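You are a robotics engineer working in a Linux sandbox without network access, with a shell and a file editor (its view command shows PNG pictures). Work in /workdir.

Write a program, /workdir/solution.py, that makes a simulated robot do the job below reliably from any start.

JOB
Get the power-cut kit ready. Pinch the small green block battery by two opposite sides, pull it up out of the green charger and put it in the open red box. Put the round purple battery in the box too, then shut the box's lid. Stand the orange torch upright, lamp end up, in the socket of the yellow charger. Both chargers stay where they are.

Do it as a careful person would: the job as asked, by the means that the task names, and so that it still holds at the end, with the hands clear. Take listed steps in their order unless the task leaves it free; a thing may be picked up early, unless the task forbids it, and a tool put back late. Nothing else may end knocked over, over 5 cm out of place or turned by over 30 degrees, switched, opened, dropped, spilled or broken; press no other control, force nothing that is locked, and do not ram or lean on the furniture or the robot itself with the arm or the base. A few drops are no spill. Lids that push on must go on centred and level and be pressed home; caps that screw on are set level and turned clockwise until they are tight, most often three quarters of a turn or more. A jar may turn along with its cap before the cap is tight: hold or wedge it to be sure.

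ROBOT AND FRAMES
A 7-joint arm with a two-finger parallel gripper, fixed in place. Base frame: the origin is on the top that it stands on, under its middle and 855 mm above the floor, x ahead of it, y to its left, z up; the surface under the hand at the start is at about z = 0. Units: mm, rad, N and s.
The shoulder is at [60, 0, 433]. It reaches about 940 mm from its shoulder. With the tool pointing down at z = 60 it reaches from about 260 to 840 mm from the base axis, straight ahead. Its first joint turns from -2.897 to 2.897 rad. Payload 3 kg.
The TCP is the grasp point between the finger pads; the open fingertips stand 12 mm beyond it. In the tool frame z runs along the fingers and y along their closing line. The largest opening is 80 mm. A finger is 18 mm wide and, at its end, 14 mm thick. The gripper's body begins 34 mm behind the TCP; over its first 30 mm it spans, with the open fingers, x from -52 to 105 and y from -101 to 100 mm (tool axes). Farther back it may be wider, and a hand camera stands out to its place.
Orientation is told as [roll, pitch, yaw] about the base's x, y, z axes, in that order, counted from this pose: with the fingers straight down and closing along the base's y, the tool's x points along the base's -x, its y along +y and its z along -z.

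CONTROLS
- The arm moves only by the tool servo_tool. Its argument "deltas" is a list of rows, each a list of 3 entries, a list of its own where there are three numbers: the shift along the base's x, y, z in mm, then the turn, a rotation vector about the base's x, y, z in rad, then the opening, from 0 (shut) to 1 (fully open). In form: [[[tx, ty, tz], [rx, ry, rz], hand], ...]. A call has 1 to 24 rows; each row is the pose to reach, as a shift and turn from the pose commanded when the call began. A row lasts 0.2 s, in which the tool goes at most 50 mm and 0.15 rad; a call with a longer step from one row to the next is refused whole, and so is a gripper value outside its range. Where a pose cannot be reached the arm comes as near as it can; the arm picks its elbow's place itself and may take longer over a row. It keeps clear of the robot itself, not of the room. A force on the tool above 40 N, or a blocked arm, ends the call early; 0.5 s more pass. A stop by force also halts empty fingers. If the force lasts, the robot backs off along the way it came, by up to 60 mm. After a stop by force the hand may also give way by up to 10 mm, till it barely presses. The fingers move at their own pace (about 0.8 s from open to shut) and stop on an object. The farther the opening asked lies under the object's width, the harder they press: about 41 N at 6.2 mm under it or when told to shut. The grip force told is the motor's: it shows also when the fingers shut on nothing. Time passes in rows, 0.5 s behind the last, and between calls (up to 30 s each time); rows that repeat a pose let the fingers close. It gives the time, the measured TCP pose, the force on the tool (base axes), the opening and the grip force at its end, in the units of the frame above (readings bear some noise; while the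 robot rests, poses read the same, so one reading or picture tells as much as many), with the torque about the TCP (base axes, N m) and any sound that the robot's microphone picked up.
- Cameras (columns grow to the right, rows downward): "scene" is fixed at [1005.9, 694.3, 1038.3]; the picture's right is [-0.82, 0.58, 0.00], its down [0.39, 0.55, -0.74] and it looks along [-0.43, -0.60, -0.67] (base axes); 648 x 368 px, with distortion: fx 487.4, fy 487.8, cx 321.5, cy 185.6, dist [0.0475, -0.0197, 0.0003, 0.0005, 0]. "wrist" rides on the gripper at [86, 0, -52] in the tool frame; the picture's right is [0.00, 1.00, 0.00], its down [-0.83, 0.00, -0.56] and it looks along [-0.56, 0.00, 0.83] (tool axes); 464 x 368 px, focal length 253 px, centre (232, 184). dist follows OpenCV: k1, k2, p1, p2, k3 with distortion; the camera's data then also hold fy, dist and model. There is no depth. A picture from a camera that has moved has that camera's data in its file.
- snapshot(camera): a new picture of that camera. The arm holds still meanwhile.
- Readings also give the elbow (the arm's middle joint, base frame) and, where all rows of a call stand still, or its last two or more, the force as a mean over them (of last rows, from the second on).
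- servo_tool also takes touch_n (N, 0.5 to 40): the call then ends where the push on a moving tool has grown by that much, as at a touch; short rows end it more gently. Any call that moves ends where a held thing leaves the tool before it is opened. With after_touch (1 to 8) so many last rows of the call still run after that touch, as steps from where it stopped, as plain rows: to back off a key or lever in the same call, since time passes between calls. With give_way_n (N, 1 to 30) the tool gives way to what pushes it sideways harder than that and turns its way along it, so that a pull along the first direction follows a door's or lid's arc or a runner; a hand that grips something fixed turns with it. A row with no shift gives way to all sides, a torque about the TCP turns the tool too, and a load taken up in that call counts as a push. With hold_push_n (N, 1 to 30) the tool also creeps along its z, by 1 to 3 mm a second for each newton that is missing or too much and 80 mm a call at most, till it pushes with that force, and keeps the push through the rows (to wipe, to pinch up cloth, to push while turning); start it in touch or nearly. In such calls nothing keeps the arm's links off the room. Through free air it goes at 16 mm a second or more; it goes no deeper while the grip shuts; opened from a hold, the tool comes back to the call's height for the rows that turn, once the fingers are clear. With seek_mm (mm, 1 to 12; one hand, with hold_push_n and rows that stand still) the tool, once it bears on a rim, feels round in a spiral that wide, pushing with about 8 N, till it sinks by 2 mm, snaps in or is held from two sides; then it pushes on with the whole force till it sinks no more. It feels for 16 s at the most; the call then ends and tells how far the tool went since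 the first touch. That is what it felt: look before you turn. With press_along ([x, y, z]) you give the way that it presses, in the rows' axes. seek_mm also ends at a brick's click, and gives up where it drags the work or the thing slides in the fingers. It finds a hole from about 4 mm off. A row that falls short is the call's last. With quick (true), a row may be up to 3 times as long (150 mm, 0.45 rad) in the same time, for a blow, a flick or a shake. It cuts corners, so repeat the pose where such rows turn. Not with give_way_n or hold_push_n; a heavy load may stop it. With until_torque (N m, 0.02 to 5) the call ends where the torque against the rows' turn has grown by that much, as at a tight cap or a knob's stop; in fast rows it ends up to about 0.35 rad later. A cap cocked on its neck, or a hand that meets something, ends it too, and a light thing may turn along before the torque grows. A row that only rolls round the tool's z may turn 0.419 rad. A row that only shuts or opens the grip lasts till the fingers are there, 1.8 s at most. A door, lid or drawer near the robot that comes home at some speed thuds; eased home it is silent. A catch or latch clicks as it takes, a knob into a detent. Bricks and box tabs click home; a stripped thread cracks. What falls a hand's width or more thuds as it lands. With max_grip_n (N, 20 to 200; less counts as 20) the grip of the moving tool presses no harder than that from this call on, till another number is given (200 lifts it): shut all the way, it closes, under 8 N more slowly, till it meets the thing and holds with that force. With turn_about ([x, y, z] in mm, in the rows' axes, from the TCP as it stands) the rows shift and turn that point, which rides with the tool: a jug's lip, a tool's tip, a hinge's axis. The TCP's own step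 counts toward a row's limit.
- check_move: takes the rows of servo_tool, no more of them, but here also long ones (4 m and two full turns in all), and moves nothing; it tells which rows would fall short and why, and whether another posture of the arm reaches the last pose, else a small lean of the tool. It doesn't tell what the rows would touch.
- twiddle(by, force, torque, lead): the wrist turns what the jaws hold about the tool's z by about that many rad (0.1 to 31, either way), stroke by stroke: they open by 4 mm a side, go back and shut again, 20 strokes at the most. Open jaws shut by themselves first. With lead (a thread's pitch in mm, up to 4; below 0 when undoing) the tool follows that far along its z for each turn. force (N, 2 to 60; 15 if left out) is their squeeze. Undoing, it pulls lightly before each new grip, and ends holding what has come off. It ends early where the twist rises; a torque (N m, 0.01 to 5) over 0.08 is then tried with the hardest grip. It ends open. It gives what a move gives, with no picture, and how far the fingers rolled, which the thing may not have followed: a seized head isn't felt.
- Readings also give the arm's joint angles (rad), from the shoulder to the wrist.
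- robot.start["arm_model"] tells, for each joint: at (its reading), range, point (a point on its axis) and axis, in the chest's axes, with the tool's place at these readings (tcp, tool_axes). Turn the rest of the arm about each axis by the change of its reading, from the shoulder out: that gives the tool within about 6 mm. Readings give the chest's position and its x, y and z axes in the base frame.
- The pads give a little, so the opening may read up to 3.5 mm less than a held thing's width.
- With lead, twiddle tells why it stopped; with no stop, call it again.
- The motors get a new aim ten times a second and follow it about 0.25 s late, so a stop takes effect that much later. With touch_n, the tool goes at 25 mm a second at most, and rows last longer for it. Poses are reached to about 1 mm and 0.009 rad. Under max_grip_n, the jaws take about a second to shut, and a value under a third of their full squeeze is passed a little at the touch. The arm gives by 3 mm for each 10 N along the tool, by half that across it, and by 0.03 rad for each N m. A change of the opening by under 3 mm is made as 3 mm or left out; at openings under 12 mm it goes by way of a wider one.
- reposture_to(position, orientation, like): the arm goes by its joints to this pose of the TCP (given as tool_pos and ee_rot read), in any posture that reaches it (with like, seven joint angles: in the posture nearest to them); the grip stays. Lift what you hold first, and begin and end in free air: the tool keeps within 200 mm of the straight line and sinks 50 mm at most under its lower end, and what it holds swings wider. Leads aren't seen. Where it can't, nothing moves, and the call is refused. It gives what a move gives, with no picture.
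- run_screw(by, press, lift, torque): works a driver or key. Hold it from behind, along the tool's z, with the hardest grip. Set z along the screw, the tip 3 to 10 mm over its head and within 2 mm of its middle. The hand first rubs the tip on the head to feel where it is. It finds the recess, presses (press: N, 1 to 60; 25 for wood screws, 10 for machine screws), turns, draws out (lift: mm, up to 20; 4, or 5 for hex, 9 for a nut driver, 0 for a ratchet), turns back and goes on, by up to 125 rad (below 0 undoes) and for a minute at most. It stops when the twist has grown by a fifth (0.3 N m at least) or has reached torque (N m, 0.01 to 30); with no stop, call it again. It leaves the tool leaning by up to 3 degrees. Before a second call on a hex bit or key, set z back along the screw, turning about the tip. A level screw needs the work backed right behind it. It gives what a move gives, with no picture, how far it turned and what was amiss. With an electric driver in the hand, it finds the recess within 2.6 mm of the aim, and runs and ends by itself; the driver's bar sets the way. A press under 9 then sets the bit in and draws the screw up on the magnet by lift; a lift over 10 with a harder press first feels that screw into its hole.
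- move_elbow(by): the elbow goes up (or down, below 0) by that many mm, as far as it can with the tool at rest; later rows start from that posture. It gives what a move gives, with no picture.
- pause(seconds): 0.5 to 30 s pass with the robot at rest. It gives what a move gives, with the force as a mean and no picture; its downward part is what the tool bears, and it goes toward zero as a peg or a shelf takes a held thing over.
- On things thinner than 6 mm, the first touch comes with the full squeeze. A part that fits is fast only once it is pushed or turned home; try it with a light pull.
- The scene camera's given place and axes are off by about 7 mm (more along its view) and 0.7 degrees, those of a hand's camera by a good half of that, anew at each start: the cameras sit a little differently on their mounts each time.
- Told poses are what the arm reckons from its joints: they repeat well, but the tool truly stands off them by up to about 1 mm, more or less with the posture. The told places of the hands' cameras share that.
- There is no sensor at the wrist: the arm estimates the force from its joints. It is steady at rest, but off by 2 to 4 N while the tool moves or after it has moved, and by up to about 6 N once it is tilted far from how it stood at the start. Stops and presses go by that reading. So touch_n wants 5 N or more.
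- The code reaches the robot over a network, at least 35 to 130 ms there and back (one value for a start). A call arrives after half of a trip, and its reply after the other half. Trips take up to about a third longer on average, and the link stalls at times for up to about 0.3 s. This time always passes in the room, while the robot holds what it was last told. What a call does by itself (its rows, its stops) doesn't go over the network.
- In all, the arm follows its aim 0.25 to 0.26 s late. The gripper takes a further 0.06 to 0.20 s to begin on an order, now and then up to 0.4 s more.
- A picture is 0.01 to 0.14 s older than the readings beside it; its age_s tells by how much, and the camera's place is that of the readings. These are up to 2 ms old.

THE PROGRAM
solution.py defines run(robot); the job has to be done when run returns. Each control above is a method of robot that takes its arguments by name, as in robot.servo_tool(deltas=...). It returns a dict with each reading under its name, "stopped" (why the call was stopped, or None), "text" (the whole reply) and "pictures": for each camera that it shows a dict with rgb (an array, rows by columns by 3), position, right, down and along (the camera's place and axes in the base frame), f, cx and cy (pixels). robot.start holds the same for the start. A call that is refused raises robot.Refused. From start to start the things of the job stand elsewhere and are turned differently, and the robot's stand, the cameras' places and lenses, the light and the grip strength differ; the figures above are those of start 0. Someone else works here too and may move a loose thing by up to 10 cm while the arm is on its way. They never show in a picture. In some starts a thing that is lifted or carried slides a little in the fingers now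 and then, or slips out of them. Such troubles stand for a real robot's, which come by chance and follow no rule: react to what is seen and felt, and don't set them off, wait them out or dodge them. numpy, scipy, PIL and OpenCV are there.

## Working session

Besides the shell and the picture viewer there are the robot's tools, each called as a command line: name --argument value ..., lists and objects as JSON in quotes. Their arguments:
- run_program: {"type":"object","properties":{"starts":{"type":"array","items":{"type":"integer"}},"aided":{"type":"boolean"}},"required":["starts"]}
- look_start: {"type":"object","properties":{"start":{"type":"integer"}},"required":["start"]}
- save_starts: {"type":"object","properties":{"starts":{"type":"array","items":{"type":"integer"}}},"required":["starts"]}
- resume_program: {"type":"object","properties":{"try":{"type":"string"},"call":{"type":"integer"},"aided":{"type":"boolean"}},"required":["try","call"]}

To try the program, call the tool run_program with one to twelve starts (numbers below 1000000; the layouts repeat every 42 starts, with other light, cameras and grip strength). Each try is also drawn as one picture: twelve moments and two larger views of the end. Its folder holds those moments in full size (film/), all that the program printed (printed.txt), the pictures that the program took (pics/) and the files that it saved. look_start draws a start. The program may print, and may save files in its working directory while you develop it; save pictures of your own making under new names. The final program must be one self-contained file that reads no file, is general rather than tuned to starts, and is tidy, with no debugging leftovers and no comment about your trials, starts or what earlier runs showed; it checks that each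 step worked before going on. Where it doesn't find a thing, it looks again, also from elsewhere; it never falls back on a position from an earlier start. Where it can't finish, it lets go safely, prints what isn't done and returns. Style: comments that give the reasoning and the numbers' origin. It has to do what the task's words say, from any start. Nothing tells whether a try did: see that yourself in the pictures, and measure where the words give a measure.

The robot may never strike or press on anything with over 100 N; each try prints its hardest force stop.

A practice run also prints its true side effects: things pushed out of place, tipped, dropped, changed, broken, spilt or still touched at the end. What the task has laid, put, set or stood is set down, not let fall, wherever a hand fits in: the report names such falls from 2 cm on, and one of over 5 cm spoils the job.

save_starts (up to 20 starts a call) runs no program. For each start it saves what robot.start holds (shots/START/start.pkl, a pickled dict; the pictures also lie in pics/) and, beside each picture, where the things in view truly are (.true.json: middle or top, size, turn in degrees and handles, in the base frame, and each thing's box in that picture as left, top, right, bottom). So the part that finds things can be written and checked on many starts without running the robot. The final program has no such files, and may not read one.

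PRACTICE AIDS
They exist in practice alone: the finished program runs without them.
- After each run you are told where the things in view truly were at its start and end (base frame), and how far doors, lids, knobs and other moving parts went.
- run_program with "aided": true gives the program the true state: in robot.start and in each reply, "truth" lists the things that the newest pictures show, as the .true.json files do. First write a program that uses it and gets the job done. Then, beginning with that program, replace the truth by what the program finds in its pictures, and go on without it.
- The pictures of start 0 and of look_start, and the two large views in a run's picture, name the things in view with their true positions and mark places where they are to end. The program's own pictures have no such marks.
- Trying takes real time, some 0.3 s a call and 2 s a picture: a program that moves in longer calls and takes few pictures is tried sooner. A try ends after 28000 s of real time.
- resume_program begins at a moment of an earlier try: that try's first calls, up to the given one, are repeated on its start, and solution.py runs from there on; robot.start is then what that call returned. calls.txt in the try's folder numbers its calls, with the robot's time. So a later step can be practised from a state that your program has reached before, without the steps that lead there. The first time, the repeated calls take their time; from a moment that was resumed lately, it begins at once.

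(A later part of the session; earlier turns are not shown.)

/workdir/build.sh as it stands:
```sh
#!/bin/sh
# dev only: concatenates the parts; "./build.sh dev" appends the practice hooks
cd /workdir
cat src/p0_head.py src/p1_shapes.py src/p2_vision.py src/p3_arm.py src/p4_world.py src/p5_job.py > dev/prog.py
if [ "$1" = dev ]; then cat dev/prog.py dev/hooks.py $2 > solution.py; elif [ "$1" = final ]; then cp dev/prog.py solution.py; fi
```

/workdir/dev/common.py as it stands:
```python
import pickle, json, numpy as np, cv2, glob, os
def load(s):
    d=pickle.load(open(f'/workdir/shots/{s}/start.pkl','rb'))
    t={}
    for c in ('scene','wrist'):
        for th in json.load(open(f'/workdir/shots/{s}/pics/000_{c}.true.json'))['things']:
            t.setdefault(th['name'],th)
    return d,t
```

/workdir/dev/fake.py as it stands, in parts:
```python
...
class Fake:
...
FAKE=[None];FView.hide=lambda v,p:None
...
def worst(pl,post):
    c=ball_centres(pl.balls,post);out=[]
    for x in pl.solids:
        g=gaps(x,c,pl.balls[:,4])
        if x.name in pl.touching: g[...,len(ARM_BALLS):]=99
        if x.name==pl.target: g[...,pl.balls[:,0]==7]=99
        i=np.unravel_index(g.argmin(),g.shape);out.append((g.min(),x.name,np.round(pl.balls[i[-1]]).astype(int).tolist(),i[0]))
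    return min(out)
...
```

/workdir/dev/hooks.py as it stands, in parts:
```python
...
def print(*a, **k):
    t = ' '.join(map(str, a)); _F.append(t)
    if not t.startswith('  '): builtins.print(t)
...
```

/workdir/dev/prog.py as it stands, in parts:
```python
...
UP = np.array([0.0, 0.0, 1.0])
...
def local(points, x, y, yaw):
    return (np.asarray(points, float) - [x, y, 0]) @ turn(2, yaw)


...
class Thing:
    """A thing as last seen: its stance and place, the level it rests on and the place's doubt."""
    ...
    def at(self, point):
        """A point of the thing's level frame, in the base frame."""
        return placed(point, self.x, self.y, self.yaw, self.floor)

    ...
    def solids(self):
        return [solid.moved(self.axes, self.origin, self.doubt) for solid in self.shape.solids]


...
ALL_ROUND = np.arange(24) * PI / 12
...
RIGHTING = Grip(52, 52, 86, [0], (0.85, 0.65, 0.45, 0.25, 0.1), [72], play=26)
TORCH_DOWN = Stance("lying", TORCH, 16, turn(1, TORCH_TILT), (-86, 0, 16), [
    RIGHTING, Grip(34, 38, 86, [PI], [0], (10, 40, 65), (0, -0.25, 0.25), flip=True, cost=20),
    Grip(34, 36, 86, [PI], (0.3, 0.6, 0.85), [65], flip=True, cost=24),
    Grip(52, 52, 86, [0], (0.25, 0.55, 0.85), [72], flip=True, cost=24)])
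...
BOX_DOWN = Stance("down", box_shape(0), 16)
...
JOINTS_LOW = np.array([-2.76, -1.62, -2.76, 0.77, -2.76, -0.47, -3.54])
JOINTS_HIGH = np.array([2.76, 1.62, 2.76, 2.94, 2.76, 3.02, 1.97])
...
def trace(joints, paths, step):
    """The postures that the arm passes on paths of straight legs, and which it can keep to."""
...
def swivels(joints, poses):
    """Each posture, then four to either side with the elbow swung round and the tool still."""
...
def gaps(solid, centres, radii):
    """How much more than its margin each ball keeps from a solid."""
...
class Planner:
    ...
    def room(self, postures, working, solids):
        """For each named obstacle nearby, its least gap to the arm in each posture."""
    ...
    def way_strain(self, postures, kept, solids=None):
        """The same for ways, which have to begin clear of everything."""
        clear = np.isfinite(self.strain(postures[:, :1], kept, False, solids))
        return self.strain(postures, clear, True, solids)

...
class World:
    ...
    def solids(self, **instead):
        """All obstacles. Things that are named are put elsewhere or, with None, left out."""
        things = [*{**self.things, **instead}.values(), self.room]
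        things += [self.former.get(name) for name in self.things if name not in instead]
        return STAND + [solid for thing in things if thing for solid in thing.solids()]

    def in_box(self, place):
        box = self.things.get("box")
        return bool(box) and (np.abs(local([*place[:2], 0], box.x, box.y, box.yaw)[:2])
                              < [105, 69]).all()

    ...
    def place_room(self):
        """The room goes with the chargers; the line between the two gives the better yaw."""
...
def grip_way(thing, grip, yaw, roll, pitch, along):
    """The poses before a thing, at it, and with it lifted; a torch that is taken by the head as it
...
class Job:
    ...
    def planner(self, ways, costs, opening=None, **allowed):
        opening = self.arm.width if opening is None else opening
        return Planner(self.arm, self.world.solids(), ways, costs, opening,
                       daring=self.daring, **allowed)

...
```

```bash
cd /workdir; cat dev/fake.py; ls runs/019_start455 | head
```

```text
"""Geometry-only stand-in for the robot: tests the planner and job logic on all layouts."""
import sys,time,io,contextlib
import prog as P
from prog import *
from common import load
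r=np.radians
class FView:
    def __init__(s,cam,pose,mount,doubt): s.cam,s.pose,s.mount,s.doubt=cam,pose,mount,doubt
class Fake:
    class Refused(Exception): pass
    def __init__(s,start,seed=None,verbose=False):
        d,t=load(start);s.verbose=verbose
        g=t['charged spare battery'];y=t['torch charger cradle'];T=t['orange torch'];D=t['torch battery'];B=t['lunch box']
        yaw=r(g['yaw'])+PI
        s.T={'green':Thing(STANCES['green'][0],*g['centre'][:2],yaw,doubt=0),'yellow':Thing(STANCES['yellow'][0],*y['top'][:2],yaw,doubt=0),
          'torch':Thing(TORCH_UP,*T['centre'][:2],0,doubt=0),'cell':Thing(STANCES['cell'][0],*D['centre'][:2],r(D['yaw'])+PI/2,doubt=0),
          'box':Thing(STANCES['box'][0],*B['centre'][:2],r(B['yaw']),doubt=0),'block':Thing(BLOCK_UP,*g['centre'][:2],yaw,13,doubt=0)}
        s.room=Thing(ROOM,*g['centre'][:2],yaw,doubt=0)
        s.q=np.array(d['joint angles'],float);s.pose=np.r_[d['tool_pos'],d['ee_rot']];s.w=80.;s.held=None;s.t=0;s.n=0;s.pics=0
        s.hits=set();s.rng=np.random.default_rng(seed);s.events=[]
        s.start=s.reply()
    def free(s,name,th):
        p=local(th.place,s.room.x,s.room.y,s.room.yaw)[:2]
        m=90 if name=='box' else 35
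        if (p<TABLE_LOW+m).any() or (p>TABLE_HIGH-m).any(): return False
        pts=np.vstack(th.parts()+th.covers()+[th.at([[0,0,20]])])
        sol=[x for n,o in s.T.items() if n!=name for x in o.solids()]+s.room.solids()+STAND[1:]
        if min((gaps(x,pts,0)+x.margin).min() for x in sol)<6: return False
        for n,o in s.T.items():
            if n!=name:
                if min((gaps(x,np.vstack(o.parts()+o.covers()),0)+x.margin).min() for x in th.solids())<6: return False
        inbox=lambda b,p:(np.abs(local(p,b.x,b.y,b.yaw)[:2])<[105,69]).all()
        if name=='box': return not any(inbox(th,o.place) for n,o in s.T.items() if n!='box')
        return not inbox(s.T['box'],th.place)
    def shove(s,name,dist=100,stance=None,around=None,turn_by=0.5):
        o=s.T.get(name)
        for _ in range(300):
            p=(o.place if around is None else around)+heading(s.rng.uniform(0,7))*s.rng.uniform(.3,1)*dist
            st=stance or o.stance
            th=Thing(st,*p[:2],((o.yaw if o else 0)+s.rng.uniform(-turn_by,turn_by))*bool(st.turns),doubt=0)
            if s.free(name,th): s.T[name]=th;s.events.append(f'{name}->{st.name} {np.round(p[:2])} {np.degrees(th.yaw):.0f}');return True
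    def reply(s,**k):
        return dict(tool_pos=s.pose[:3].copy(),ee_rot=wrap(s.pose[3:]),gripper_width=s.w,wrist_force=[0,0,0],clock=s.t,**{'joint angles':s.q.copy(),'stopped':None,**k})
    def snapshot(s,camera): s.pics+=1;s.n+=1;return s.reply()
    def check(s):
        o,a=link_frames(s.q);L=ARM_BALLS[:,0].astype(int);c=o[L]+(a[L]@ARM_BALLS[:,1:4,None])[...,0]
        for x in [x for t in s.T.values() for x in t.solids()]+s.room.solids()+STAND:
            g=gaps(x,c,ARM_BALLS[:,4])+x.margin
            if g.min()<-3 and s.n>1: s.hits.add((x.name,int(L[g.argmin()]),s.n))
        if (s.q<JOINTS_LOW-.1).any() or (s.q>JOINTS_HIGH+.1).any(): s.hits.add(('limit',s.n))
    def floor(s,name,p):
        b=s.T['box'];y=s.T['yellow']
        if name=='torch' and np.linalg.norm(p[:2]-y.place[:2])<4: return 13.
        return 4.5 if (np.abs(local(p,b.x,b.y,b.yaw)[:2])<[105,69]).all() else 0.
    def on_row(s): return None
    def reposture_to(s,position,orientation,like):
        s.n+=1;s.pose=np.r_[position,s.pose[3:]+wrap(np.array(orientation)-s.pose[3:])];q1=reach(np.array(like),s.pose,4)[0];s.t+=.7+np.abs(q1-s.q).max()/.55;s.sw=getattr(s,'sw',0)+1
        for q in np.linspace(s.q,q1,7):
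            s.q=q;s.check();s.dev=max(getattr(s,'dev',0),np.linalg.norm(link_frames(q)[0][7]-s.pose[:3]))
        if s.verbose: print('   swivel',np.round(s.q,1))
        return s.reply()
    def servo_tool(s,deltas,touch_n=None):
        assert 1<=len(deltas)<=24;s.n+=1;s.t+=.7
        p0=s.pose.copy();R0=tool_axes(p0);k={}
        for sh,rv,h in deltas:
            R=Rotation.from_rotvec(rv).as_matrix()@R0
            e=Rotation.from_matrix(R*[-1,1,-1]).as_euler('xyz');new=np.r_[p0[:3]+sh,s.pose[3:]+wrap(e-s.pose[3:])]
            assert np.linalg.norm(new[:3]-s.pose[:3])<=50 and Rotation.from_matrix(R@tool_axes(s.pose).T).magnitude()<=.15 and 0<=h<=1
            stop=False
            if s.held and s.held.name=='torch': s.risk=getattr(s,'risk',0)+np.linalg.norm((new-s.pose)[:3])*np.array([1,s.held.foot(new)[2]>52])
            if s.held:
                th=s.held.thing(new);pen=s.floor(s.held.name,th.origin)-s.held.foot(new)[2]
                if pen>0 and touch_n: new[2]+=pen;stop=True
                elif pen>1: s.hits.add(('load in floor',s.n))
            b=s.T['box'];lp=local(new[:3],b.x,b.y,b.yaw)
            if s.w<5 and abs(lp[0])<105 and b.stance.name!='down' and 20<lp[1]<60 and 150<lp[2]<190 and local(s.pose[:3],b.x,b.y,b.yaw)[1]>lp[1]:
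                s.T['box']=Thing(STANCES['box'][1],b.x,b.y,b.yaw,doubt=0)
            if touch_n and b.stance.name=='down' and abs(lp[0])<60 and abs(lp[1])<69 and lp[2]<87: new[2]=87;stop=True;k['heard']='click';s.shut=True
            if not s.held and abs(s.w-50)<1 and 25<lp[2]<40 and abs(lp[0])<130 and abs(lp[1])<90 and (np.abs(local(s.pose[:3],b.x,b.y,b.yaw)[:2])<(lim:=np.array([92,56])-33*np.abs(np.round([np.sin(new[5]-b.yaw),np.cos(new[5]-b.yaw)])))+.5).all():
                d=turn(2,b.yaw)@np.r_[np.sign(lp[:2])*np.maximum(np.abs(lp[:2])-lim,0),0]
                for n in('box','block','cell'):
                    o=s.T.get(n)
                    if o and (n=='box' or o.floor==4.5): s.T[n]=Thing(o.stance,*(o.place+d)[:2],o.yaw,o.floor,0)
                s.drag=getattr(s,'drag',0)+d
            q,ok=trace(s.q,np.array([[s.pose,new]]),30);s.q=q[0,-1];s.pose=new;s.t+=.2
            if not ok.all(): s.hits.add(('unreached',s.n))
            s.check()
            if stop: k['stopped']='the force on the tool changed by as much as was asked';break
            ev=s.on_row()
            if ev: k['stopped']=ev;break
        h=deltas[-1][2]*80
        if s.held and h>s.w:
            th=s.held.thing(s.pose);ac=th.axes@s.held.stance.axes[0];st=s.held.stance
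            if s.held.name=='torch' and th.axes[2,2]>.97: st=TORCH_UP
            c=th.origin-placed(st.shift,0,0,np.arctan2(ac[1],ac[0]))
            s.T[s.held.name]=Thing(st,*c[:2],np.arctan2(ac[1],ac[0])*bool(st.turns),s.floor(s.held.name,th.origin),doubt=0);s.held=None
        if not s.held:
            s.w=h
            if h==0:
                for n in('block','cell','torch'):
                    th=s.T.get(n)
                    for g,gy,al in [(g,y,a) for g in (th.stance.grips if th else ()) for y,_,pp,a in g.options if abs(pp-s.pose[4])<.05]:
                        if np.linalg.norm(th.at(al*heading(gy))[:2]-s.pose[:2])<5 and s.pose[2]<th.floor+g.top+6 and abs(wrap(th.yaw+gy-s.pose[5]))<.14:
                            s.held=Load(n,th,s.pose,g);s.w=g.width;del s.T[n];break
        if s.verbose: print('  ',s.n,np.round(s.pose[:3]),np.round(s.pose[3:],2),np.round(s.q,1),s.w,k)
        return s.reply(**k)
def take(w,camera,reply=None):
    if reply is None: w.robot.snapshot(camera)
    return FView(camera,w.robot.pose.copy(),w.mounts[camera],w.doubts[camera])
def search(w,view,name,known):
    th=w.robot.T.get(name)
    if th is None or (name=='block' and th.floor==13): return None
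    if name in('block','cell') and th.floor==4.5 and w.robot.T['box'].stance.name=='down': return None
    if view.cam=='wrist':
        c=(np.vstack(th.parts()).mean(0)+45*UP*(name=='torch' and th.stance is TORCH_UP)-view.pose[:3])@tool_axes(view.pose)-CAMERA;c=turn(1,CAMERA_TILT)@c
        if c[2]<10 or abs(c[0])>.75*c[2] or abs(c[1])>.9*c[2]: return None
    return Thing(th.stance,th.x,th.y,th.yaw,th.floor,view.doubt+1)
def calw(w,view,seen):
    for n in CHARGERS:
        if n in seen: w.sightings.append((view,n,0,0))
    w.doubts['wrist']=max(1.5,10-2*len(w.sightings))
def cals(w,view,far,near): w.doubts['scene']=8. if w.surveyed else 28.
def ml(load,view,pose):
    h=FAKE[0].held
    if load.stance is not TORCH_UP or (UP@tool_axes(pose))@load.up<.9: return
    if h:
        load.axes,load.origin=h.axes,h.origin
        if load.stance is TORCH_UP: load.up=load.axes[:,2]
    load.sunk=np.linalg.norm(load.origin-load.taken[1])
FAKE=[None];FView.hide=lambda v,p:None
FView.belies=lambda v,t:not any(o.shape.colour==t.shape.colour and np.linalg.norm(o.place-t.place)<t.doubt+20 for o in FAKE[0].T.values()) and v.cam=='scene'
World.take,World.search,World.calibrate_wrist,World.calibrate_scene,Load.measure=take,search,calw,cals,ml
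def worst(pl,post):
    c=ball_centres(pl.balls,post);out=[]
    for x in pl.solids:
        g=gaps(x,c,pl.balls[:,4])
        if x.name in pl.touching: g[...,len(ARM_BALLS):]=99
        if x.name==pl.target: g[...,pl.balls[:,0]==7]=99
        i=np.unravel_index(g.argmin(),g.shape);out.append((g.min(),x.name,np.round(pl.balls[i[-1]]).astype(int).tolist(),i[0]))
    return min(out)
_mr=Job.make_room
def make_room(job,nw):
    for pl in nw.planners if DIAG else ():
        a=pl.arm;post,ok=pl.traced;ways=pl.ways.repeat(9,0)
        room=np.min([g.min(1) for g in pl.room(post,True,pl.solids).values()]+[np.full(len(post),99)],0);lee=np.minimum(post-JOINTS_LOW,JOINTS_HIGH-post).min(1)
        sys.stderr.write(f'from {np.round(a.pose,1)} q {np.round(a.joints,1)} target {pl.target} load {a.load and a.load.name}\n')
        for k in np.argsort(-np.minimum(room,100*lee.min(1))+100*~ok)[:DIAG]:
            w=worst(pl,post[k]);sys.stderr.write(f'   {np.round(ways[k,-1],1)} sw{k%9} ok{ok[k]} lee{lee[k].min():.2f}@{lee[k].argmin()+1} gap {w[0]:.0f} {w[1:3]}\n')
    job.dn=getattr(job,'dn',0)+1
    if DIAG and job.dn>=int(__import__('os').environ.get('DN',1)): raise SystemExit
    _mr(job,nw)
DIAG=int(__import__('os').environ.get('DIAG',0))
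Job.make_room=make_room
_sa=Job.set_aside
def sa(job,nw=None): job.robot.events.append('aside:'+job.arm.load.name);_sa(job,nw)
Job.set_aside=sa
_db=Job.draw_box
def db(job,side): job.robot.events.append(f'draw{np.round(side[:2])}');_db(job,side)
Job.draw_box=db
np.set_printoptions(suppress=True,linewidth=200)
def trial(f,label):
    t0=time.time();out=io.StringIO();FAKE[0]=f
    if f.verbose: P.run(f)
    else:
        with contextlib.redirect_stdout(out): P.run(f)
    L=out.getvalue().strip().split('\n');u=list(dict.fromkeys(L))
    good=all(n in f.T for n in('block','cell','torch')) and f.T['block'].floor==4.5==f.T['cell'].floor and f.T['torch'].floor==13 and getattr(f,'shut',0)
    print(label,'OK ' if good else 'BAD',f'{f.t:.0f}s {f.n}c {f.pics}p sw{getattr(f,"sw",0)} dev{getattr(f,"dev",0):.0f} cpu{time.time()-t0:.0f} {np.round(getattr(f,"risk",0))}',sorted(f.hits,key=str)[:5] or '',f.events or '',' | '.join(x.split(': ',1)[-1].replace('the arm finds no free way','NOWAY').replace('the ','')[-50:] for x in u if x!='Done.'),flush=True)
    return good
if __name__=='__main__':
    ss=[int(a) for a in sys.argv[1:] if a!='v'] or range(42)
    for s in ss:
        try: trial(Fake(s,verbose='v' in sys.argv),s)
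        except SystemExit: print('^',s,flush=True)
calls.txt
film
film.png
log.pkl
pics
printed.txt
solution.py
trace.txt
```

```bash
cd /workdir; cat src/p4_world.py; sed -n 147,232p runs/019_start455/trace.txt | cut -c1-170
```

```text
# ------------------------------------------------------------------------------------- world

CHARGERS = ("green", "yellow")


class World:
    """What is known of the things, the room and the cameras, from all pictures so far."""

    def __init__(self, robot):
        self.robot, self.things, self.room = robot, {}, None
        self.watched = ["box", "yellow", "green", "torch", "cell"]
        self.mounts = {"wrist": np.zeros(6), "scene": np.zeros(6)}
        # Until they are calibrated: twice or so what the mounts' stated errors make at the table.
        self.doubts = {"wrist": 10.0, "scene": 28.0}
        self.sightings = []  # (view, charger's name, outline, lamps) in the hand's camera
        self.landmarks = []  # (name, pixel in the scene camera, place by the hand's, its doubt)
        self.former = {}     # a thing's old place, while only one picture shows it elsewhere
        self.surveyed = False

    def solids(self, **instead):
        """All obstacles. Things that are named are put elsewhere or, with None, left out."""
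        things = [*{**self.things, **instead}.values(), self.room]
        things += [self.former.get(name) for name in self.things if name not in instead]
        return STAND + [solid for thing in things if thing for solid in thing.solids()]

    def in_box(self, place):
        box = self.things.get("box")
        return bool(box) and (np.abs(local([*place[:2], 0], box.x, box.y, box.yaw)[:2])
                              < [105, 69]).all()

    def on_table(self, points, slack):
        places = local(points, self.room.x, self.room.y, self.room.yaw)[..., :2]
        return (places > TABLE_LOW - slack).all() and (places < TABLE_HIGH + slack).all()

    def floor_at(self, name, place):
        """The level that a thing at this place rests on."""
        socket = self.things.get({"torch": "yellow", "block": "green"}.get(name))
        if socket and np.linalg.norm(socket.place[:2] - place) < 20:
            return SOCKET_FLOOR
        return BOX_FLOOR if name != "box" and self.in_box(place) else 0.0

    def possible(self, name, thing):
        """Things lie within reach and on the table, and the chargers face the box's side of it."""
        if not 230 < np.hypot(thing.x - LINKS[0, 0], thing.y) < 1020:
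            return False
        if thing.stance is BOX_DOWN and name in self.things:  # shut, it looks alike both ways round
            if np.cos(thing.yaw - self.things[name].yaw) < 0:
                return False
        if name in CHARGERS and "box" in self.things:
            _, before, _ = local(self.things["box"].place, thing.x, thing.y, thing.yaw)
            if before < 0:
                return False
        return not self.surveyed or self.on_table(thing.place, 40)

    def set_slot(self, loaded):
        """Green on green, the block is seen as a part of its charger as long as it is in it."""
        green = self.things["green"]
        place = green.x, green.y, green.yaw
        self.things["green"] = Thing(GREEN_LOADED if loaded else GREEN_EMPTY, *place,
                                     doubt=green.doubt)
        self.watched = [name for name in self.watched if name not in ("green", "block")]
        self.watched.append("green" if loaded else "block")
        if loaded:
            self.things["block"] = Thing(BLOCK_UP, *place, SOCKET_FLOOR, min(green.doubt, 5))

    def take(self, camera, reply=None):
        reply = reply or self.robot.snapshot(camera=camera)
        return View(reply["pictures"][camera], self.mounts[camera], self.doubts[camera])

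    def search(self, view, name, known):
        without = self.things["green"].parts() if name == "block" else ()
        thing = find(view, STANCES[name], known, lambda thing: self.possible(name, thing),
                     lambda place: self.floor_at(name, place), without)
        return thing or (self.peek(view, name, known) if name in ("block", "cell") else None)

    def peek(self, view, name, known):
        """In the box's shade a battery may be black but for its top. Then it is enough that its
        colour shows to the hand's camera through the box's opening."""
        box, stance = self.things.get("box"), STANCES[name][0]
        if view.mount is self.mounts["scene"] or not box:
            return None
        if box.stance is BOX_DOWN or box.doubt > 12:
            return None
        mouth = box.at(slab(97, -61, 61, 20, (43, 0)))
        patch = view.masks[stance.shape.colour] & view.paint([mouth])
        spot = view.on_level(np.argwhere(patch).mean(0)[::-1], 35) if patch.sum() > 25 else None
        if spot is None:
            return None
        if known and known.doubt < LOST and np.linalg.norm((spot - known.place)[:2]) < 25:
            return known
        return Thing(stance, *spot[:2], box.yaw, BOX_FLOOR, 12)

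    def take_in(self, scene, wrist, held):
        """Takes in a picture of each camera. Returns the things as the hand's camera shows them."""
        far, near = self.update(scene, held), self.update(wrist, held)
        if not self.surveyed:
            self.calibrate_wrist(wrist, near)
        self.calibrate_scene(scene, far, near)
        if not self.surveyed:
            self.place_room()
        elif "green" in self.watched:
            self.set_slot(True)
        return near

    def sighted(self, name):
        """How many clear views the hand's camera has had of a charger."""
        return sum(sighting[1] == name for sighting in self.sightings)

    def update(self, view, held):
        """Moves the things to where a picture shows them, unless their places are known better."""
        seen = {}
        for name in self.watched:
            if name == held:
                continue
            known = self.things.get(name)
            thing = self.search(view, name, known)
            if thing is None:
                if known and self.surveyed and view.belies(known):
                    self.things[name] = known.lost()
                continue
            seen[name] = thing
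            if view.mount is self.mounts["scene"] and not self.surveyed and self.sighted(name):
                continue  # the room goes by the chargers, and the scene camera may yet be far off
            shift = np.linalg.norm(thing.place - known.place) if known else 0.0
            moved = known and (thing.stance is not known.stance
                               or shift > thing.doubt + known.doubt)
            self.former.pop(name, None)
            if moved and known.doubt < LOST and not view.belies(known):
                self.former[name] = known
            if moved and shift > 25:  # more than a camera's error would account for
                self.sightings = [old for old in self.sightings if old[1] != name]
            if not known or moved or thing.doubt < known.doubt + 1:
                self.things[name] = thing
        return seen

    def place_room(self):
        """The room goes with the chargers; the line between the two gives the better yaw."""
        green, yellow = (self.things.get(name) for name in CHARGERS)
        if green and yellow and abs(np.linalg.norm(yellow.place - green.place)
                                    - CHARGER_SPACING) < 20 + green.doubt + yellow.doubt:
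            yaw = np.arctan2(yellow.y - green.y, yellow.x - green.x)
            doubt = min(0.7 * green.doubt + 0.3 * yellow.doubt, 35)
            self.room = Thing(ROOM, green.x, green.y, yaw, doubt=doubt)
        elif green or yellow:
            best = min(filter(None, (green, yellow)), key=lambda charger: charger.doubt)
            corner = best.at([0 if best is green else -CHARGER_SPACING, 0, 0])
            self.room = Thing(ROOM, *corner[:2], best.yaw, doubt=min(best.doubt, 35) + 20)

    def calibrate_wrist(self, view, seen):
        """Fits the hand's camera's mount and the chargers' places to all clear sightings of them.
        Seen from several sides, only the true mount makes the sightings agree."""
        count = len(self.sightings)
        for name in CHARGERS:
            if name in seen and seen[name].doubt < view.doubt + 3:
                silhouette = view.silhouette(seen[name])
                blob = max(view.blobs(name), key=lambda blob: overlap(blob, silhouette)[1])
                self.sightings.append((view, name, view.outline(blob, 50),
                                       view.lamps(name, seen[name])))
        if len(self.sightings) == count:
            return
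        names = sorted({name for _, name, _, _ in self.sightings})

        def chargers(values):
            return {name: Thing(self.things[name].stance, *place)
                    for name, place in zip(names, values[6:].reshape(-1, 3))}

        def misfit(values):
            self.mounts["wrist"][:], things, off = values[:6], chargers(values), []
            for view, name, edge, lamps in self.sightings:
                off.append(0.5 * view.distance(edge, things[name].parts()))
                if lamps is not None:
                    off.append(2 * (view.project(things[name].at(LAMPS[name])) - lamps).ravel())
            return np.concatenate(off)

        places = [(thing.x, thing.y, thing.yaw) for thing in map(self.things.get, names)]
        spread = [1.5, 1.5, 2.5] + [0.008] * 3 + [20, 20, 0.3] * len(names)
        values = settle(misfit, np.append(np.zeros(6), places), spread, (12, 6, 3, 1.5, 1, 0.6))
        self.mounts["wrist"][:] = values[:6]
        # The more the camera's bearings differ, the less of the mount's error is left.
        bearings = np.array([view.told_axes[:, 0] for view, _, _, _ in self.sightings])
        self.doubts["wrist"] = float(np.clip(10 - 12 * np.linalg.norm(bearings.std(0)), 1.5, 10))
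        for name, thing in chargers(values).items():
            thing.doubt = (self.doubts["wrist"] if self.sighted(name) > 1 else 10) + 0.5
            self.things[name] = thing

    def calibrate_scene(self, view, far, near):
        """Fits the scene camera's mount to the places that the hand's camera has found. A loose
        thing counts only if both show it at once. What is found during the survey counts less."""
        pixels = {name: view.project(thing.at(20 * UP)) for name, thing in far.items()}
        for name, thing in far.items():
            known = self.things[name]
            if ((name in near or self.sighted(name)) and known.doubt < 15 and known is not thing
                    and known.stance is thing.stance and thing.doubt < view.doubt + 6):
                doubt = max(known.doubt, 3 if self.surveyed else 12)
                self.landmarks.append((name, pixels[name], known.at(20 * UP), doubt))
        if not self.landmarks:
            return
        names, marks, points, doubts = map(np.array, zip(*self.landmarks))

        def misfit(values):  # a pixel is about 3 mm at the table
            view.mount[:] = values
            return ((view.project(points) - marks) * 3 / doubts[:, None]).ravel()

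        view.mount[:] = settle(misfit, np.zeros(6), [7, 7, 12] + [0.012] * 3)
        if doubts.min() < 6:
            self.doubts["scene"] = max(8.0, 22.0 - 5 * len(set(names[doubts < 6])))
        for name, thing in far.items():
            if self.things[name] is thing:
                x, y, _ = view.on_level(pixels[name], thing.floor + 20)
                self.things[name] = Thing(thing.stance, x, y, thing.yaw, thing.floor, thing.doubt)
   [133] wrist: torch(-0.9,-1.2,0) d2
   [134] t213 [ 14 614 203] [ 0.   -0.15 -3.14] q[ 1.5  0.5  0.1  2.   0.2  0.7 -1.7] w80.0 F[ 0. -1.  1.]  
   [135] t217 [  6 614 152] [-0.   -0.16 -3.14] q[ 1.5  0.6  0.1  2.   0.1  0.6 -1.7] w80.0 F[-1. -0. -1.]  
   [136] t219 [  6 614 152] [-0.   -0.16 -3.14] q[ 1.5  0.6  0.1  2.   0.1  0.6 -1.7] w51.8 F[-1.  0. -1.]  
   [137] t221 [  6 614 186] [-0.   -0.16 -3.14] q[ 1.5  0.6  0.1  2.   0.2  0.6 -1.7] w51.8 F[ 0. -2. -3.]  
        load sunk 0.8 axis [0.006 0.001 1.   ] centre [  5.7 612.9 119.2] true (7.0, 614.0, 120.0, 0, 0)
   [138] scene: box(1.3,-0.5,-1) d10 down; yellow(-1.6,-0.2,-0) d10
   [139] wrist: 
   [140] t225 [ 67 665 187] [-0.   -0.15  2.37] q[ 1.6  0.6 -0.   1.8  0.3  0.6 -1. ] w25.1 F[-0.  0.  0.] l; the commanded pose is now the measured one 
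the torch in its charger: the torch has slipped out of the fingers
      TRUE torch now [ 64. 670.  87.] tilt 10 (was [  7. 614. 120.])
   [141] scene: box(0.9,-0.8,-1) d10 down; yellow(-1.7,-0.2,0) d10; torch(54.6,-49.6,-30) d10 lying
        BELIES orange [121. 622.   0.]
   [142] wrist: yellow(-1.1,3.7,0) d13
   [143] t229 [ 93 639 272] [0.   0.59 2.62] q[ 1.9  0.7 -0.3  1.5 -0.3  1.3 -0.9] w0.0 F[ 0. -2. -1.]  
      TRUE torch now [131. 673.  22.] tilt 87 (was [ 66. 672.  87.])
   [144] scene: box(0.2,-0.7,-1) d10 down; yellow(-1.7,-0.2,0) d10; torch(7.7,-0.0,4) d10 lying
   [145] wrist: box(-1.2,-1.8,-0) d3 down; yellow(-2.5,1.2,0) d3; torch(-2.0,-0.2,4) d3 lying
   [146] t232 [152 724 144] [ 0.    0.59 -3.14] q[ 1.7  1.  -0.3  1.4 -0.5  0.9 -1.2] w0.0 F[ 1. -1. -0.]  
   [147] scene: box(1.1,-1.1,-1) d10 down; yellow(-1.8,-0.2,0) d10; torch(6.8,-0.1,4) d10 lying
   [148] wrist: yellow(-2.6,0.1,0) d2; torch(-4.5,-2.0,4) d3 lying
   [149] t234 [152 724 144] [ 0.    0.59 -3.14] q[ 1.7  1.  -0.3  1.4 -0.5  0.9 -1.2] w51.8 F[ 0. -1.  0.]  
   [150]S t235 [152 723 144] [ 0.    0.59 -3.14] q[ 2.   1.1 -0.6  1.4 -0.1  0.8 -1.4] w51.8 F[ 1. -0. -0.]  
   [151]S t236 [153 723 144] [ 0.    0.59 -3.14] q[ 2.   1.1 -0.7  1.4  0.   0.8 -1.5] w51.8 F[ 1. -1. -1.]  
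   [152] t238 [117 671  66] [-0.   -0.   -3.08] q[ 1.7  1.  -0.2  1.6  0.3  0.6 -1.9] w51.8 F[ 0. -2. -1.]  
   [153] scene: box(0.9,-0.7,-1) d10 down; yellow(-2.0,0.1,0) d10; torch(8.0,0.1,4) d17 lying
   [154] wrist: torch(-3.5,-1.8,4) d6 lying
   [155] t240 [116 671  66] [-0.   -0.   -3.08] q[ 1.7  1.  -0.2  1.6  0.3  0.6 -1.9] w51.8 F[ 1. -1. -1.]  
   [156] t243 [117 670  19] [ 0.01  0.   -3.08] q[ 1.7  1.1 -0.2  1.5  0.3  0.6 -1.9] w51.8 F[-0. -0.  0.]  
   [157] t245 [117 670  19] [ 0.    0.   -3.08] q[ 1.7  1.1 -0.2  1.5  0.3  0.6 -1.9] w33.2 F[-0. -0. -0.]  
   [158] t246 [116 670  53] [ 0.01  0.   -3.08] q[ 1.7  1.  -0.2  1.6  0.3  0.6 -1.9] w33.2 F[ 1.  0. -3.]  
        load sunk 0.0 axis [0.996 0.063 0.064] centre [126.4 670.3  55. ] true (131.0, 670.0, 55.0, 0, 87)
   [159] scene: box(1.1,-0.7,-1) d10 down; yellow(-1.9,0.1,-0) d10
   [160] wrist: 
   [161] t252 [ 97 681  52] [0.   0.   2.21] q[ 1.9  1.1 -0.4  1.5  0.6  0.7 -1. ] w33.2 F[ 0.  1. -1.]  
   [162] t256 [ 79 693  53] [0.   0.   1.21] q[ 2.   1.2 -0.5  1.4  0.7  0.8 -0.1] w33.2 F[-0. -0. -2.]  
   [163] t261 [ 58 704  52] [0.01 0.   0.22] q[ 2.1  1.2 -0.7  1.4  0.9  0.8  0.9] w33.2 F[-0.  0. -2.]  
   [164] t262 [ 59 704  39] [0.   0.   0.21] q[ 2.1  1.3 -0.7  1.3  0.9  0.8  0.9] w33.2 F[-0. -1. -3.]  
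      TRUE torch now [ 47. 702.  42.] tilt 86 (was [131. 670.  55.])
        load sunk 0.0 axis [-0.976 -0.207  0.067] centre [ 49.4 702.   41.2] true (47.0, 702.0, 42.0, 0, 86)
   [165] scene: box(1.1,-1.6,-2) d19 down; yellow(-1.5,0.2,-1) d10
   [166] wrist: 
   [167] t263 [ 58 703  39] [0.01 0.01 0.21] q[ 2.1  1.3 -0.7  1.4  0.9  0.8  0.9] w33.2 F[-1. -0. -2.]  
   [168] t266 [ 58 704  19] [0.   0.   0.21] q[ 2.1  1.3 -0.6  1.3  0.9  0.8  0.9] w33.2 F[-0. -0.  1.]  the row's line, as far along as the tool got 
   [169] t267 [ 58 704  19] [0.   0.   0.21] q[ 2.1  1.3 -0.6  1.3  0.9  0.8  0.9] w52.4 F[-1. -0.  1.]  
   [170] t269 [ 59 704  87] [0.   0.   0.21] q[ 2.1  1.2 -0.7  1.4  0.8  0.9  0.9] w52.4 F[ 0.  0. -1.]  
      TRUE torch now [ 45. 710.  22.] tilt 87 (was [ 47. 702.  42.])
   [171] scene: box(1.2,-1.5,-2) d14 down; yellow(-1.2,0.1,-0) d10; torch(-0.4,-0.1,-170) d10 lying
   [172] wrist: torch(0.1,-1.0,-169) d4 lying
the torch in its charger: the torch lay on its side and has to be taken anew
   [173] t272 [157 735 152] [ 0.    0.25 -0.52] q[ 1.9  1.1 -0.7  1.3  1.1  1.   1.4] w52.4 F[-0.  0.  0.]  
   [174] scene: box(-0.0,-0.3,-1) d10 down; yellow(-1.9,-0.2,0) d10; torch(-0.5,-0.3,-170) d10 lying
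   [175] wrist: yellow(-1.1,-0.7,0) d2; torch(0.5,-1.5,-169) d8 lying
   [176] t276 [ 54 711  65] [-0.    0.    0.19] q[ 2.1  1.2 -0.7  1.3  0.9  0.9  1. ] w52.4 F[ 1. -1. -0.]  
   [177] scene: box(1.2,-1.3,-1) d17 down; yellow(-1.0,-0.3,-1) d10; torch(-0.2,-0.0,-169) d12 lying
   [178] wrist: torch(0.1,-0.9,-169) d4 lying
   [179] t278 [ 55 711  66] [ 0.   -0.    0.19] q[ 2.1  1.2 -0.7  1.4  0.9  0.9  1. ] w52.4 F[-0. -1. -0.]  
   [180] t281 [ 55 711  18] [ 0.   -0.    0.19] q[ 2.   1.3 -0.6  1.3  0.9  0.8  1. ] w52.4 F[ 0. -1. -0.]  
   [181] t282 [ 55 711  19] [ 0.   -0.    0.19] q[ 2.   1.3 -0.6  1.3  0.9  0.8  1. ] w33.2 F[ 0. -2. -0.]  
   [182] t284 [ 55 710  53] [ 0.   -0.    0.19] q[ 2.1  1.3 -0.7  1.3  0.9  0.9  1. ] w33.2 F[-0.  0. -3.]  
        load sunk 0.0 axis [-0.98  -0.188  0.065] centre [ 45.1 708.5  55.7] true (45.0, 709.0, 56.0, 0, 87)
   [183] scene: box(1.3,-1.7,-1) d19 down; yellow(-1.2,-0.1,-1) d10
   [184] wrist: 
   [185] t289 [ 30 709  47] [ 0.   -0.    1.08] q[ 2.   1.2 -0.5  1.3  0.7  0.8  0.2] w33.2 F[-1.  0. -2.]  
   [186] t293 [  4 707  43] [0.   0.   1.97] q[ 2.   1.2 -0.4  1.3  0.6  0.7 -0.6] w33.2 F[-0. -0. -4.]  
   [187] t297 [-22 705  38] [ 0.   -0.    2.87] q[ 1.9  1.1 -0.3  1.4  0.4  0.7 -1.4] w33.2 F[-0. -2. -2.]  
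      TRUE torch now [-10. 702.  40.] tilt 89 (was [ 45. 709.  56.])
        load sunk 0.0 axis [ 0.962 -0.265  0.063] centre [-12.  702.1  40.9] true (-10.0, 702.0, 40.0, 0, 89)
   [188] scene: yellow(-1.6,-0.0,-1) d10
   [189] wrist: 
   [190] t299 [-21 704  38] [0.   0.   2.88] q[ 1.9  1.1 -0.3  1.3  0.4  0.7 -1.4] w33.2 F[-0. -2. -2.]  
   [191] t301 [-21 705  20] [0.   0.   2.87] q[ 1.9  1.2 -0.3  1.3  0.4  0.7 -1.4] w33.2 F[ 0. -1. -1.]  the row's line, as far along as the tool got 
   [192] t302 [-22 705  21] [0.   0.   2.87] q[ 1.9  1.2 -0.3  1.3  0.4  0.7 -1.4] w52.4 F[-0.  1.  0.]  
   [193] t304 [-21 704  88] [ 0.   -0.    2.87] q[ 1.9  1.  -0.3  1.4  0.3  0.7 -1.4] w52.4 F[ 0. -1. -1.]  
   [194] scene: box(1.2,-1.1,-2) d25 down; yellow(1.1,-0.5,-0) d10; torch(-7.2,1.4,-16) d17 lying
   [195] wrist: torch(-3.7,-0.3,-16) d2 lying
the torch in its charger: the torch lay on its side and has to be taken anew
   [196] t308 [159 769 154] [ 0.    0.6  -2.62] q[ 1.9  1.1 -0.5  1.4 -0.2  0.5 -1.8] w52.4 F[ 0.  1. -2.]  
   [197] scene: box(1.3,-0.9,-1) d10 down; yellow(-1.3,-0.6,-0) d10; torch(-4.2,0.6,-15) d10 lying
   [198] wrist: yellow(-2.5,-1.1,0) d2
   [199] t310 [159 768 179] [ 0.    0.6  -2.62] q[ 1.9  1.  -0.5  1.5 -0.2  0.5 -1.9] w52.4 F[-0.  0. -0.]  
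   [200] t312 [-22 704  67] [-0.    0.    2.87] q[ 1.9  1.1 -0.3  1.4  0.3  0.7 -1.4] w52.4 F[ 1. -0. -1.]  
   [201] scene: torch(-25.0,6.9,-16) d21 lying
   [202] wrist: 
   [203] t314 [-22 704  66] [-0.    0.    2.86] q[ 1.9  1.1 -0.3  1.4  0.3  0.7 -1.4] w52.4 F[ 0. -1. -0.]  
   [204] t317 [-22 704  18] [-0.   -0.    2.86] q[ 1.9  1.2 -0.2  1.3  0.3  0.7 -1.4] w52.4 F[ 0. -0. -1.]  
```

```bash
cd /workdir; ./build.sh; cat > dev/t_right.py <<'E'
from fake import *
import time
for lay in map(int,sys.argv[1:]):
    f=Fake(lay);FAKE[0]=f;T=f.T;b=T['box']
    T['box']=Thing(BOX_DOWN,b.x,b.y,b.yaw,doubt=0)
    job=Job(f);w=job.world;w.surveyed=True
    w.things={n:Thing(t.stance,t.x,t.y,t.yaw,t.floor,3) for n,t in T.items() if n in('box','yellow','green')};w.place_room()
    print('layout',lay,'green',np.round(T['green'].place),np.degrees(T['green'].yaw).round(),'box',np.round(local(b.place,w.room.x,w.room.y,w.room.yaw)))
    t0=time.time()
    for y in range(-20,301,80):
      row=[]
      for x in range(-150,281,86):
        spot=w.room.at([x,y,0]);room=min(gaps(s,spot+20*UP,0) for s in w.solids() if s.name!='table')
        if room<35 or w.in_box(spot): row.append(' '*17);continue
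        bearing=np.arctan2(spot[1],spot[0])
        s=''
        ways=np.array([grip_way(Thing(TORCH_DOWN,*spot[:2],bearing+yaw),RIGHTING,*o) for yaw in ALL_ROUND[::2] for o in RIGHTING.options])
        pl=job.planner(ways,np.zeros(len(ways)),80,target='torch',touching=['table'])
        start,joints=f.pose,f.q
        straight = np.stack([np.tile(start, (len(ways), 1)), ways[:, 0]], 1)
        postures = swivels(trace(joints, straight, 40)[0][:, -1], ways[:, 0])
        ways = np.concatenate([ways[:, :1], ways], 1)
        c=pl.way_strain(*trace(postures.reshape(-1, 7), ways.repeat(9, 0), 15)).reshape(12,-1).min(1)
        row.append(f'{np.linalg.norm(spot):4.0f} '+''.join('.' if np.isinf(v) else str(min(int(v),9)) for v in c))
      print(f'{y:4d}',' |'.join(row))
    print(time.time()-t0)
E
cd dev; OMP_NUM_THREADS=1 python t_right.py 35 21 0 12 5
```

```text
layout 35 green [220. 550.   0.] 90.0 box [-146.  170.    0.]
 -20  466 ............ |                  |                  | 700 ............ |                  |                 
  60                   |                  |                  | 677 ............ |                  |                 
 140                   |                  | 578 ............ | 663 ............ | 748 ............ | 834 ............
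 220                   |                  | 572 ............ | 658 ............ | 744 ............ | 830 ............
 300                   |                  | 578 ............ | 663 ............ | 748 ............ | 834 ............
4.81688928604126
layout 21 green [ 550. -220.    0.] 360.0 box [-91. 213.   0.]
 -20  466 ............ |                  |                  | 700 ............ |                  |                 
  60  431 ............ |                  |                  | 677 ............ |                  |                 
 140                   |                  | 578 0..........2 | 663 .........101 | 748 ...2......1. | 834 ............
 220                   |                  |                  | 658 .1.2.....000 | 744 ...0.....00. | 830 ............
 300                   |                  |                  | 663 .0.01....000 | 748 ..10.....00. | 834 ............
6.574333667755127
layout 0 green [ 550. -220.    0.] 360.0 box [-82. 222.   0.]
 -20  466 ............ |                  |                  | 700 ............ |                  |                 
  60  431 ............ |                  |                  | 677 ..........3. |                  |                 
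 140                   |                  | 578 0..........2 | 663 .........101 | 748 ...2......1. | 834 ............
 220                   |                  |                  | 658 .1.2.....000 | 744 ...0.....00. | 830 ............
 300                   |                  |                  | 663 .0.0.....000 | 748 ..10.....00. | 834 ............
5.621006011962891
layout 12 green [ 600. -170.    0.] 360.0 box [-81. 295.   0.]
 -20  488 ............ |                  |                  | 733 ............ |                  |                 
  60  463 ............ |                  |                  | 716 ............ |                  |                 
 140  451 ............ | 537 1........... | 623 ...........1 | 709 .........10. | 795 ............ | 881 ............
 220                   |                  |                  | 710 .........001 | 796 .........0.. | 881 ............
 300                   |                  |                  | 720 .0.......000 | 805 ............ | 890 ............
5.2569499015808105
layout 5 green [ 600. -220.    0.] 360.0 box [-76. 254.   0.]
 -20  510 ............ |                  |                  | 748 ............ |                  |                 
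  60  478 ............ |                  |                  | 726 ............ |                  |                 
 140                   |                  |                  | 713 .........10. | 798 ............ | 884 ............
 220                   |                  |                  | 708 .2.......001 | 794 .........0.. | 880 ............
 300                   |                  |                  | 713 .0.0......00 | 798 ...1.....1.. | 884 ............
4.346151351928711
```

```bash
cd /workdir/dev; cat > t_right2.py <<'E'
from fake import *
lay=35
f=Fake(lay);FAKE[0]=f;T=f.T;b=T['box']
T['box']=Thing(BOX_DOWN,b.x,b.y,b.yaw,doubt=0)
job=Job(f);w=job.world;w.surveyed=True
w.things={n:Thing(t.stance,t.x,t.y,t.yaw,t.floor,3) for n,t in T.items() if n in('box','yellow','green')};w.place_room()
print(f.pose,f.q)
spot=w.room.at([108,220,0]);bearing=np.arctan2(spot[1],spot[0]);print(spot)
for yaw in np.radians([270,300,330,30,90]):
    ways=np.array([grip_way(Thing(TORCH_DOWN,*spot[:2],bearing+yaw),RIGHTING,*o) for o in RIGHTING.options])
    pl=job.planner(ways,np.zeros(len(ways)),80,target='torch',touching=['table'])
    straight = np.stack([np.tile(f.pose, (len(ways), 1)), ways[:, 0]], 1)
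    postures = swivels(trace(f.q, straight, 40)[0][:, -1], ways[:, 0])
    ways = np.concatenate([ways[:, :1], ways], 1)
    post,ok=trace(postures.reshape(-1, 7), ways.repeat(9, 0), 15)
    room=np.min([g.min(1) for g in pl.room(post,True,pl.solids).values()]+[np.full(len(post),99)],0);lee=np.minimum(post-JOINTS_LOW,JOINTS_HIGH-post).min(1)
    for k in np.argsort(-np.minimum(room,100*lee.min(1))+100*~ok)[:3]:
        ww=worst(pl,post[k]);print(f'   {np.round(ways[k//9,-1],1)} sw{k%9} ok{ok[k]} lee{lee[k].min():.2f}@{lee[k].argmin()+1} gap {ww[0]:.0f} {ww[1:3]}',np.round(post[k,0],1),np.round(post[k,-1],1))
E
python t_right2.py
```

```text
[154.1   504.5   340.3     0.002  -0.002   0.002] [ 1.293  0.014  0.093  2.304 -0.003  0.822  1.386]
[  0. 658.   0.]
   [-85.5 658.  208.3   0.   -1.4  -0. ] sw1 okTrue lee-0.32@7 gap -36 ('cabinet', [3, 0, -55, 0, 60]) [ 1.3  0.9  0.2  1.7 -0.1  0.6  1.6] [ 2.3  1.3 -0.4  1.  -0.8  1.7  2.2]
   [-85.5 658.  208.3   0.   -1.4  -0. ] sw0 okTrue lee-0.27@7 gap -37 ('stand', [2, 0, 0, 250, 64]) [ 1.4  0.9  0.1  1.7 -0.   0.6  1.5] [ 2.4  1.3 -0.5  1.  -0.7  1.7  2.2]
   [-85.5 658.  208.3   0.   -1.3  -0. ] sw0 okTrue lee-0.25@7 gap -39 ('cabinet', [3, 0, -55, 0, 60]) [1.3 0.9 0.2 1.7 0.2 0.6 1.3] [ 2.4  1.2 -0.5  1.1 -0.6  1.6  2.2]
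   [-74.1 615.2 208.3   0.   -1.4   0.5] sw6 okTrue lee-0.34@1 gap -50 ('stand', [2, 0, 0, 250, 64]) [ 1.6  1.  -0.1  1.4  0.3  0.8  0.8] [ 3.1  1.5 -1.2  1.9 -0.2  0.7  2. ]
   [-74.1 615.2 208.3   0.   -1.3   0.5] sw7 okTrue lee-0.38@1 gap -51 ('stand', [2, 0, 0, 250, 64]) [ 1.7  1.1 -0.3  1.3  0.6  1.   0.7] [ 3.1  1.5 -1.2  1.9  0.2  0.6  1.7]
   [-74.1 615.2 208.3   0.   -1.3   0.5] sw6 okTrue lee-0.31@1 gap -51 ('stand', [3, 0, -55, 0, 60]) [ 1.6  1.1 -0.1  1.3  0.4  1.   0.8] [ 3.1  1.4 -1.2  1.9 -0.2  0.6  1.9]
   [-42.8 583.9 208.3   0.   -1.3   1. ] sw8 okTrue lee-0.21@1 gap -44 ('stand', [2, 0, 0, 250, 64]) [ 1.8  1.4 -0.6  0.9  0.7  1.3  0.3] [ 3.   1.3 -0.9  2.1  1.4 -0.5  0.3]
   [-42.8 583.9 208.3   0.   -1.3   1. ] sw7 okTrue lee-0.37@1 gap -46 ('stand', [3, 0, -18, 0, 60]) [ 1.7  1.3 -0.3  0.9  0.5  1.2  0.3] [ 3.1  1.5 -1.   2.2  1.  -0.3  0.8]
   [-42.8 583.9 208.3   0.   -1.3   1. ] sw6 okTrue lee-0.41@1 gap -48 ('stand', [3, 0, -18, 0, 60]) [ 1.6  1.3 -0.1  0.9  0.3  1.2  0.4] [ 3.2  1.5 -1.1  2.3  0.6 -0.2  1.2]
   [ 42.8 583.9 208.3   0.   -1.3   2.1] sw8 okTrue lee-0.08@4 gap -16 ('cabinet', [4, 0, 78, 0, 57]) [ 1.9  1.4 -0.5  0.7  0.5  1.3 -0.5] [ 1.4  0.5  0.   2.3  2.4  1.  -2.9]
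   [ 42.8 583.9 208.3   0.   -1.3   2.1] sw2 okTrue lee-0.76@6 gap -88 ('cabinet', [3, 0, -55, 0, 60]) [ 1.5  1.5  0.7  0.7 -0.8  1.4 -0.2] [ 1.4  0.9 -0.   2.2 -0.8 -1.2  0.1]
   [ 42.8 583.9 208.3   0.   -1.4   2.1] sw2 okTrue lee-0.91@6 gap -75 ('cabinet', [3, 0, -55, 0, 60]) [ 1.3  1.3  0.7  1.1 -0.8  1.1 -0.1] [ 1.3  1.  -0.   2.1 -0.8 -1.4  0. ]
   [ 85.5 658.  208.3   0.   -0.7   3.1] sw7 okTrue lee0.27@2 gap -40 ('cabinet', [3, 0, -55, 0, 60]) [ 2.3  1.3 -0.4  1.1 -0.3  1.2 -0.9] [ 1.2  0.7  0.3  1.7  0.6  1.  -2.1]
   [ 85.7 658.  208.3   0.   -0.9   3.1] sw8 okTrue lee0.34@2 gap -41 ('cabinet', [3, -82, 0, 160, 60]) [ 2.3  1.2 -0.5  1.3 -0.1  1.  -1. ] [ 1.2  0.8  0.1  1.6  0.8  1.2 -2.3]
   [ 85.5 658.  208.3   0.   -0.7   3.1] sw8 okTrue lee0.20@2 gap -41 ('stand', [2, 0, 0, 250, 64]) [ 2.4  1.4 -0.6  1.1 -0.1  1.2 -1. ] [ 1.4  0.7 -0.   1.6  0.8  1.1 -2.2]
```

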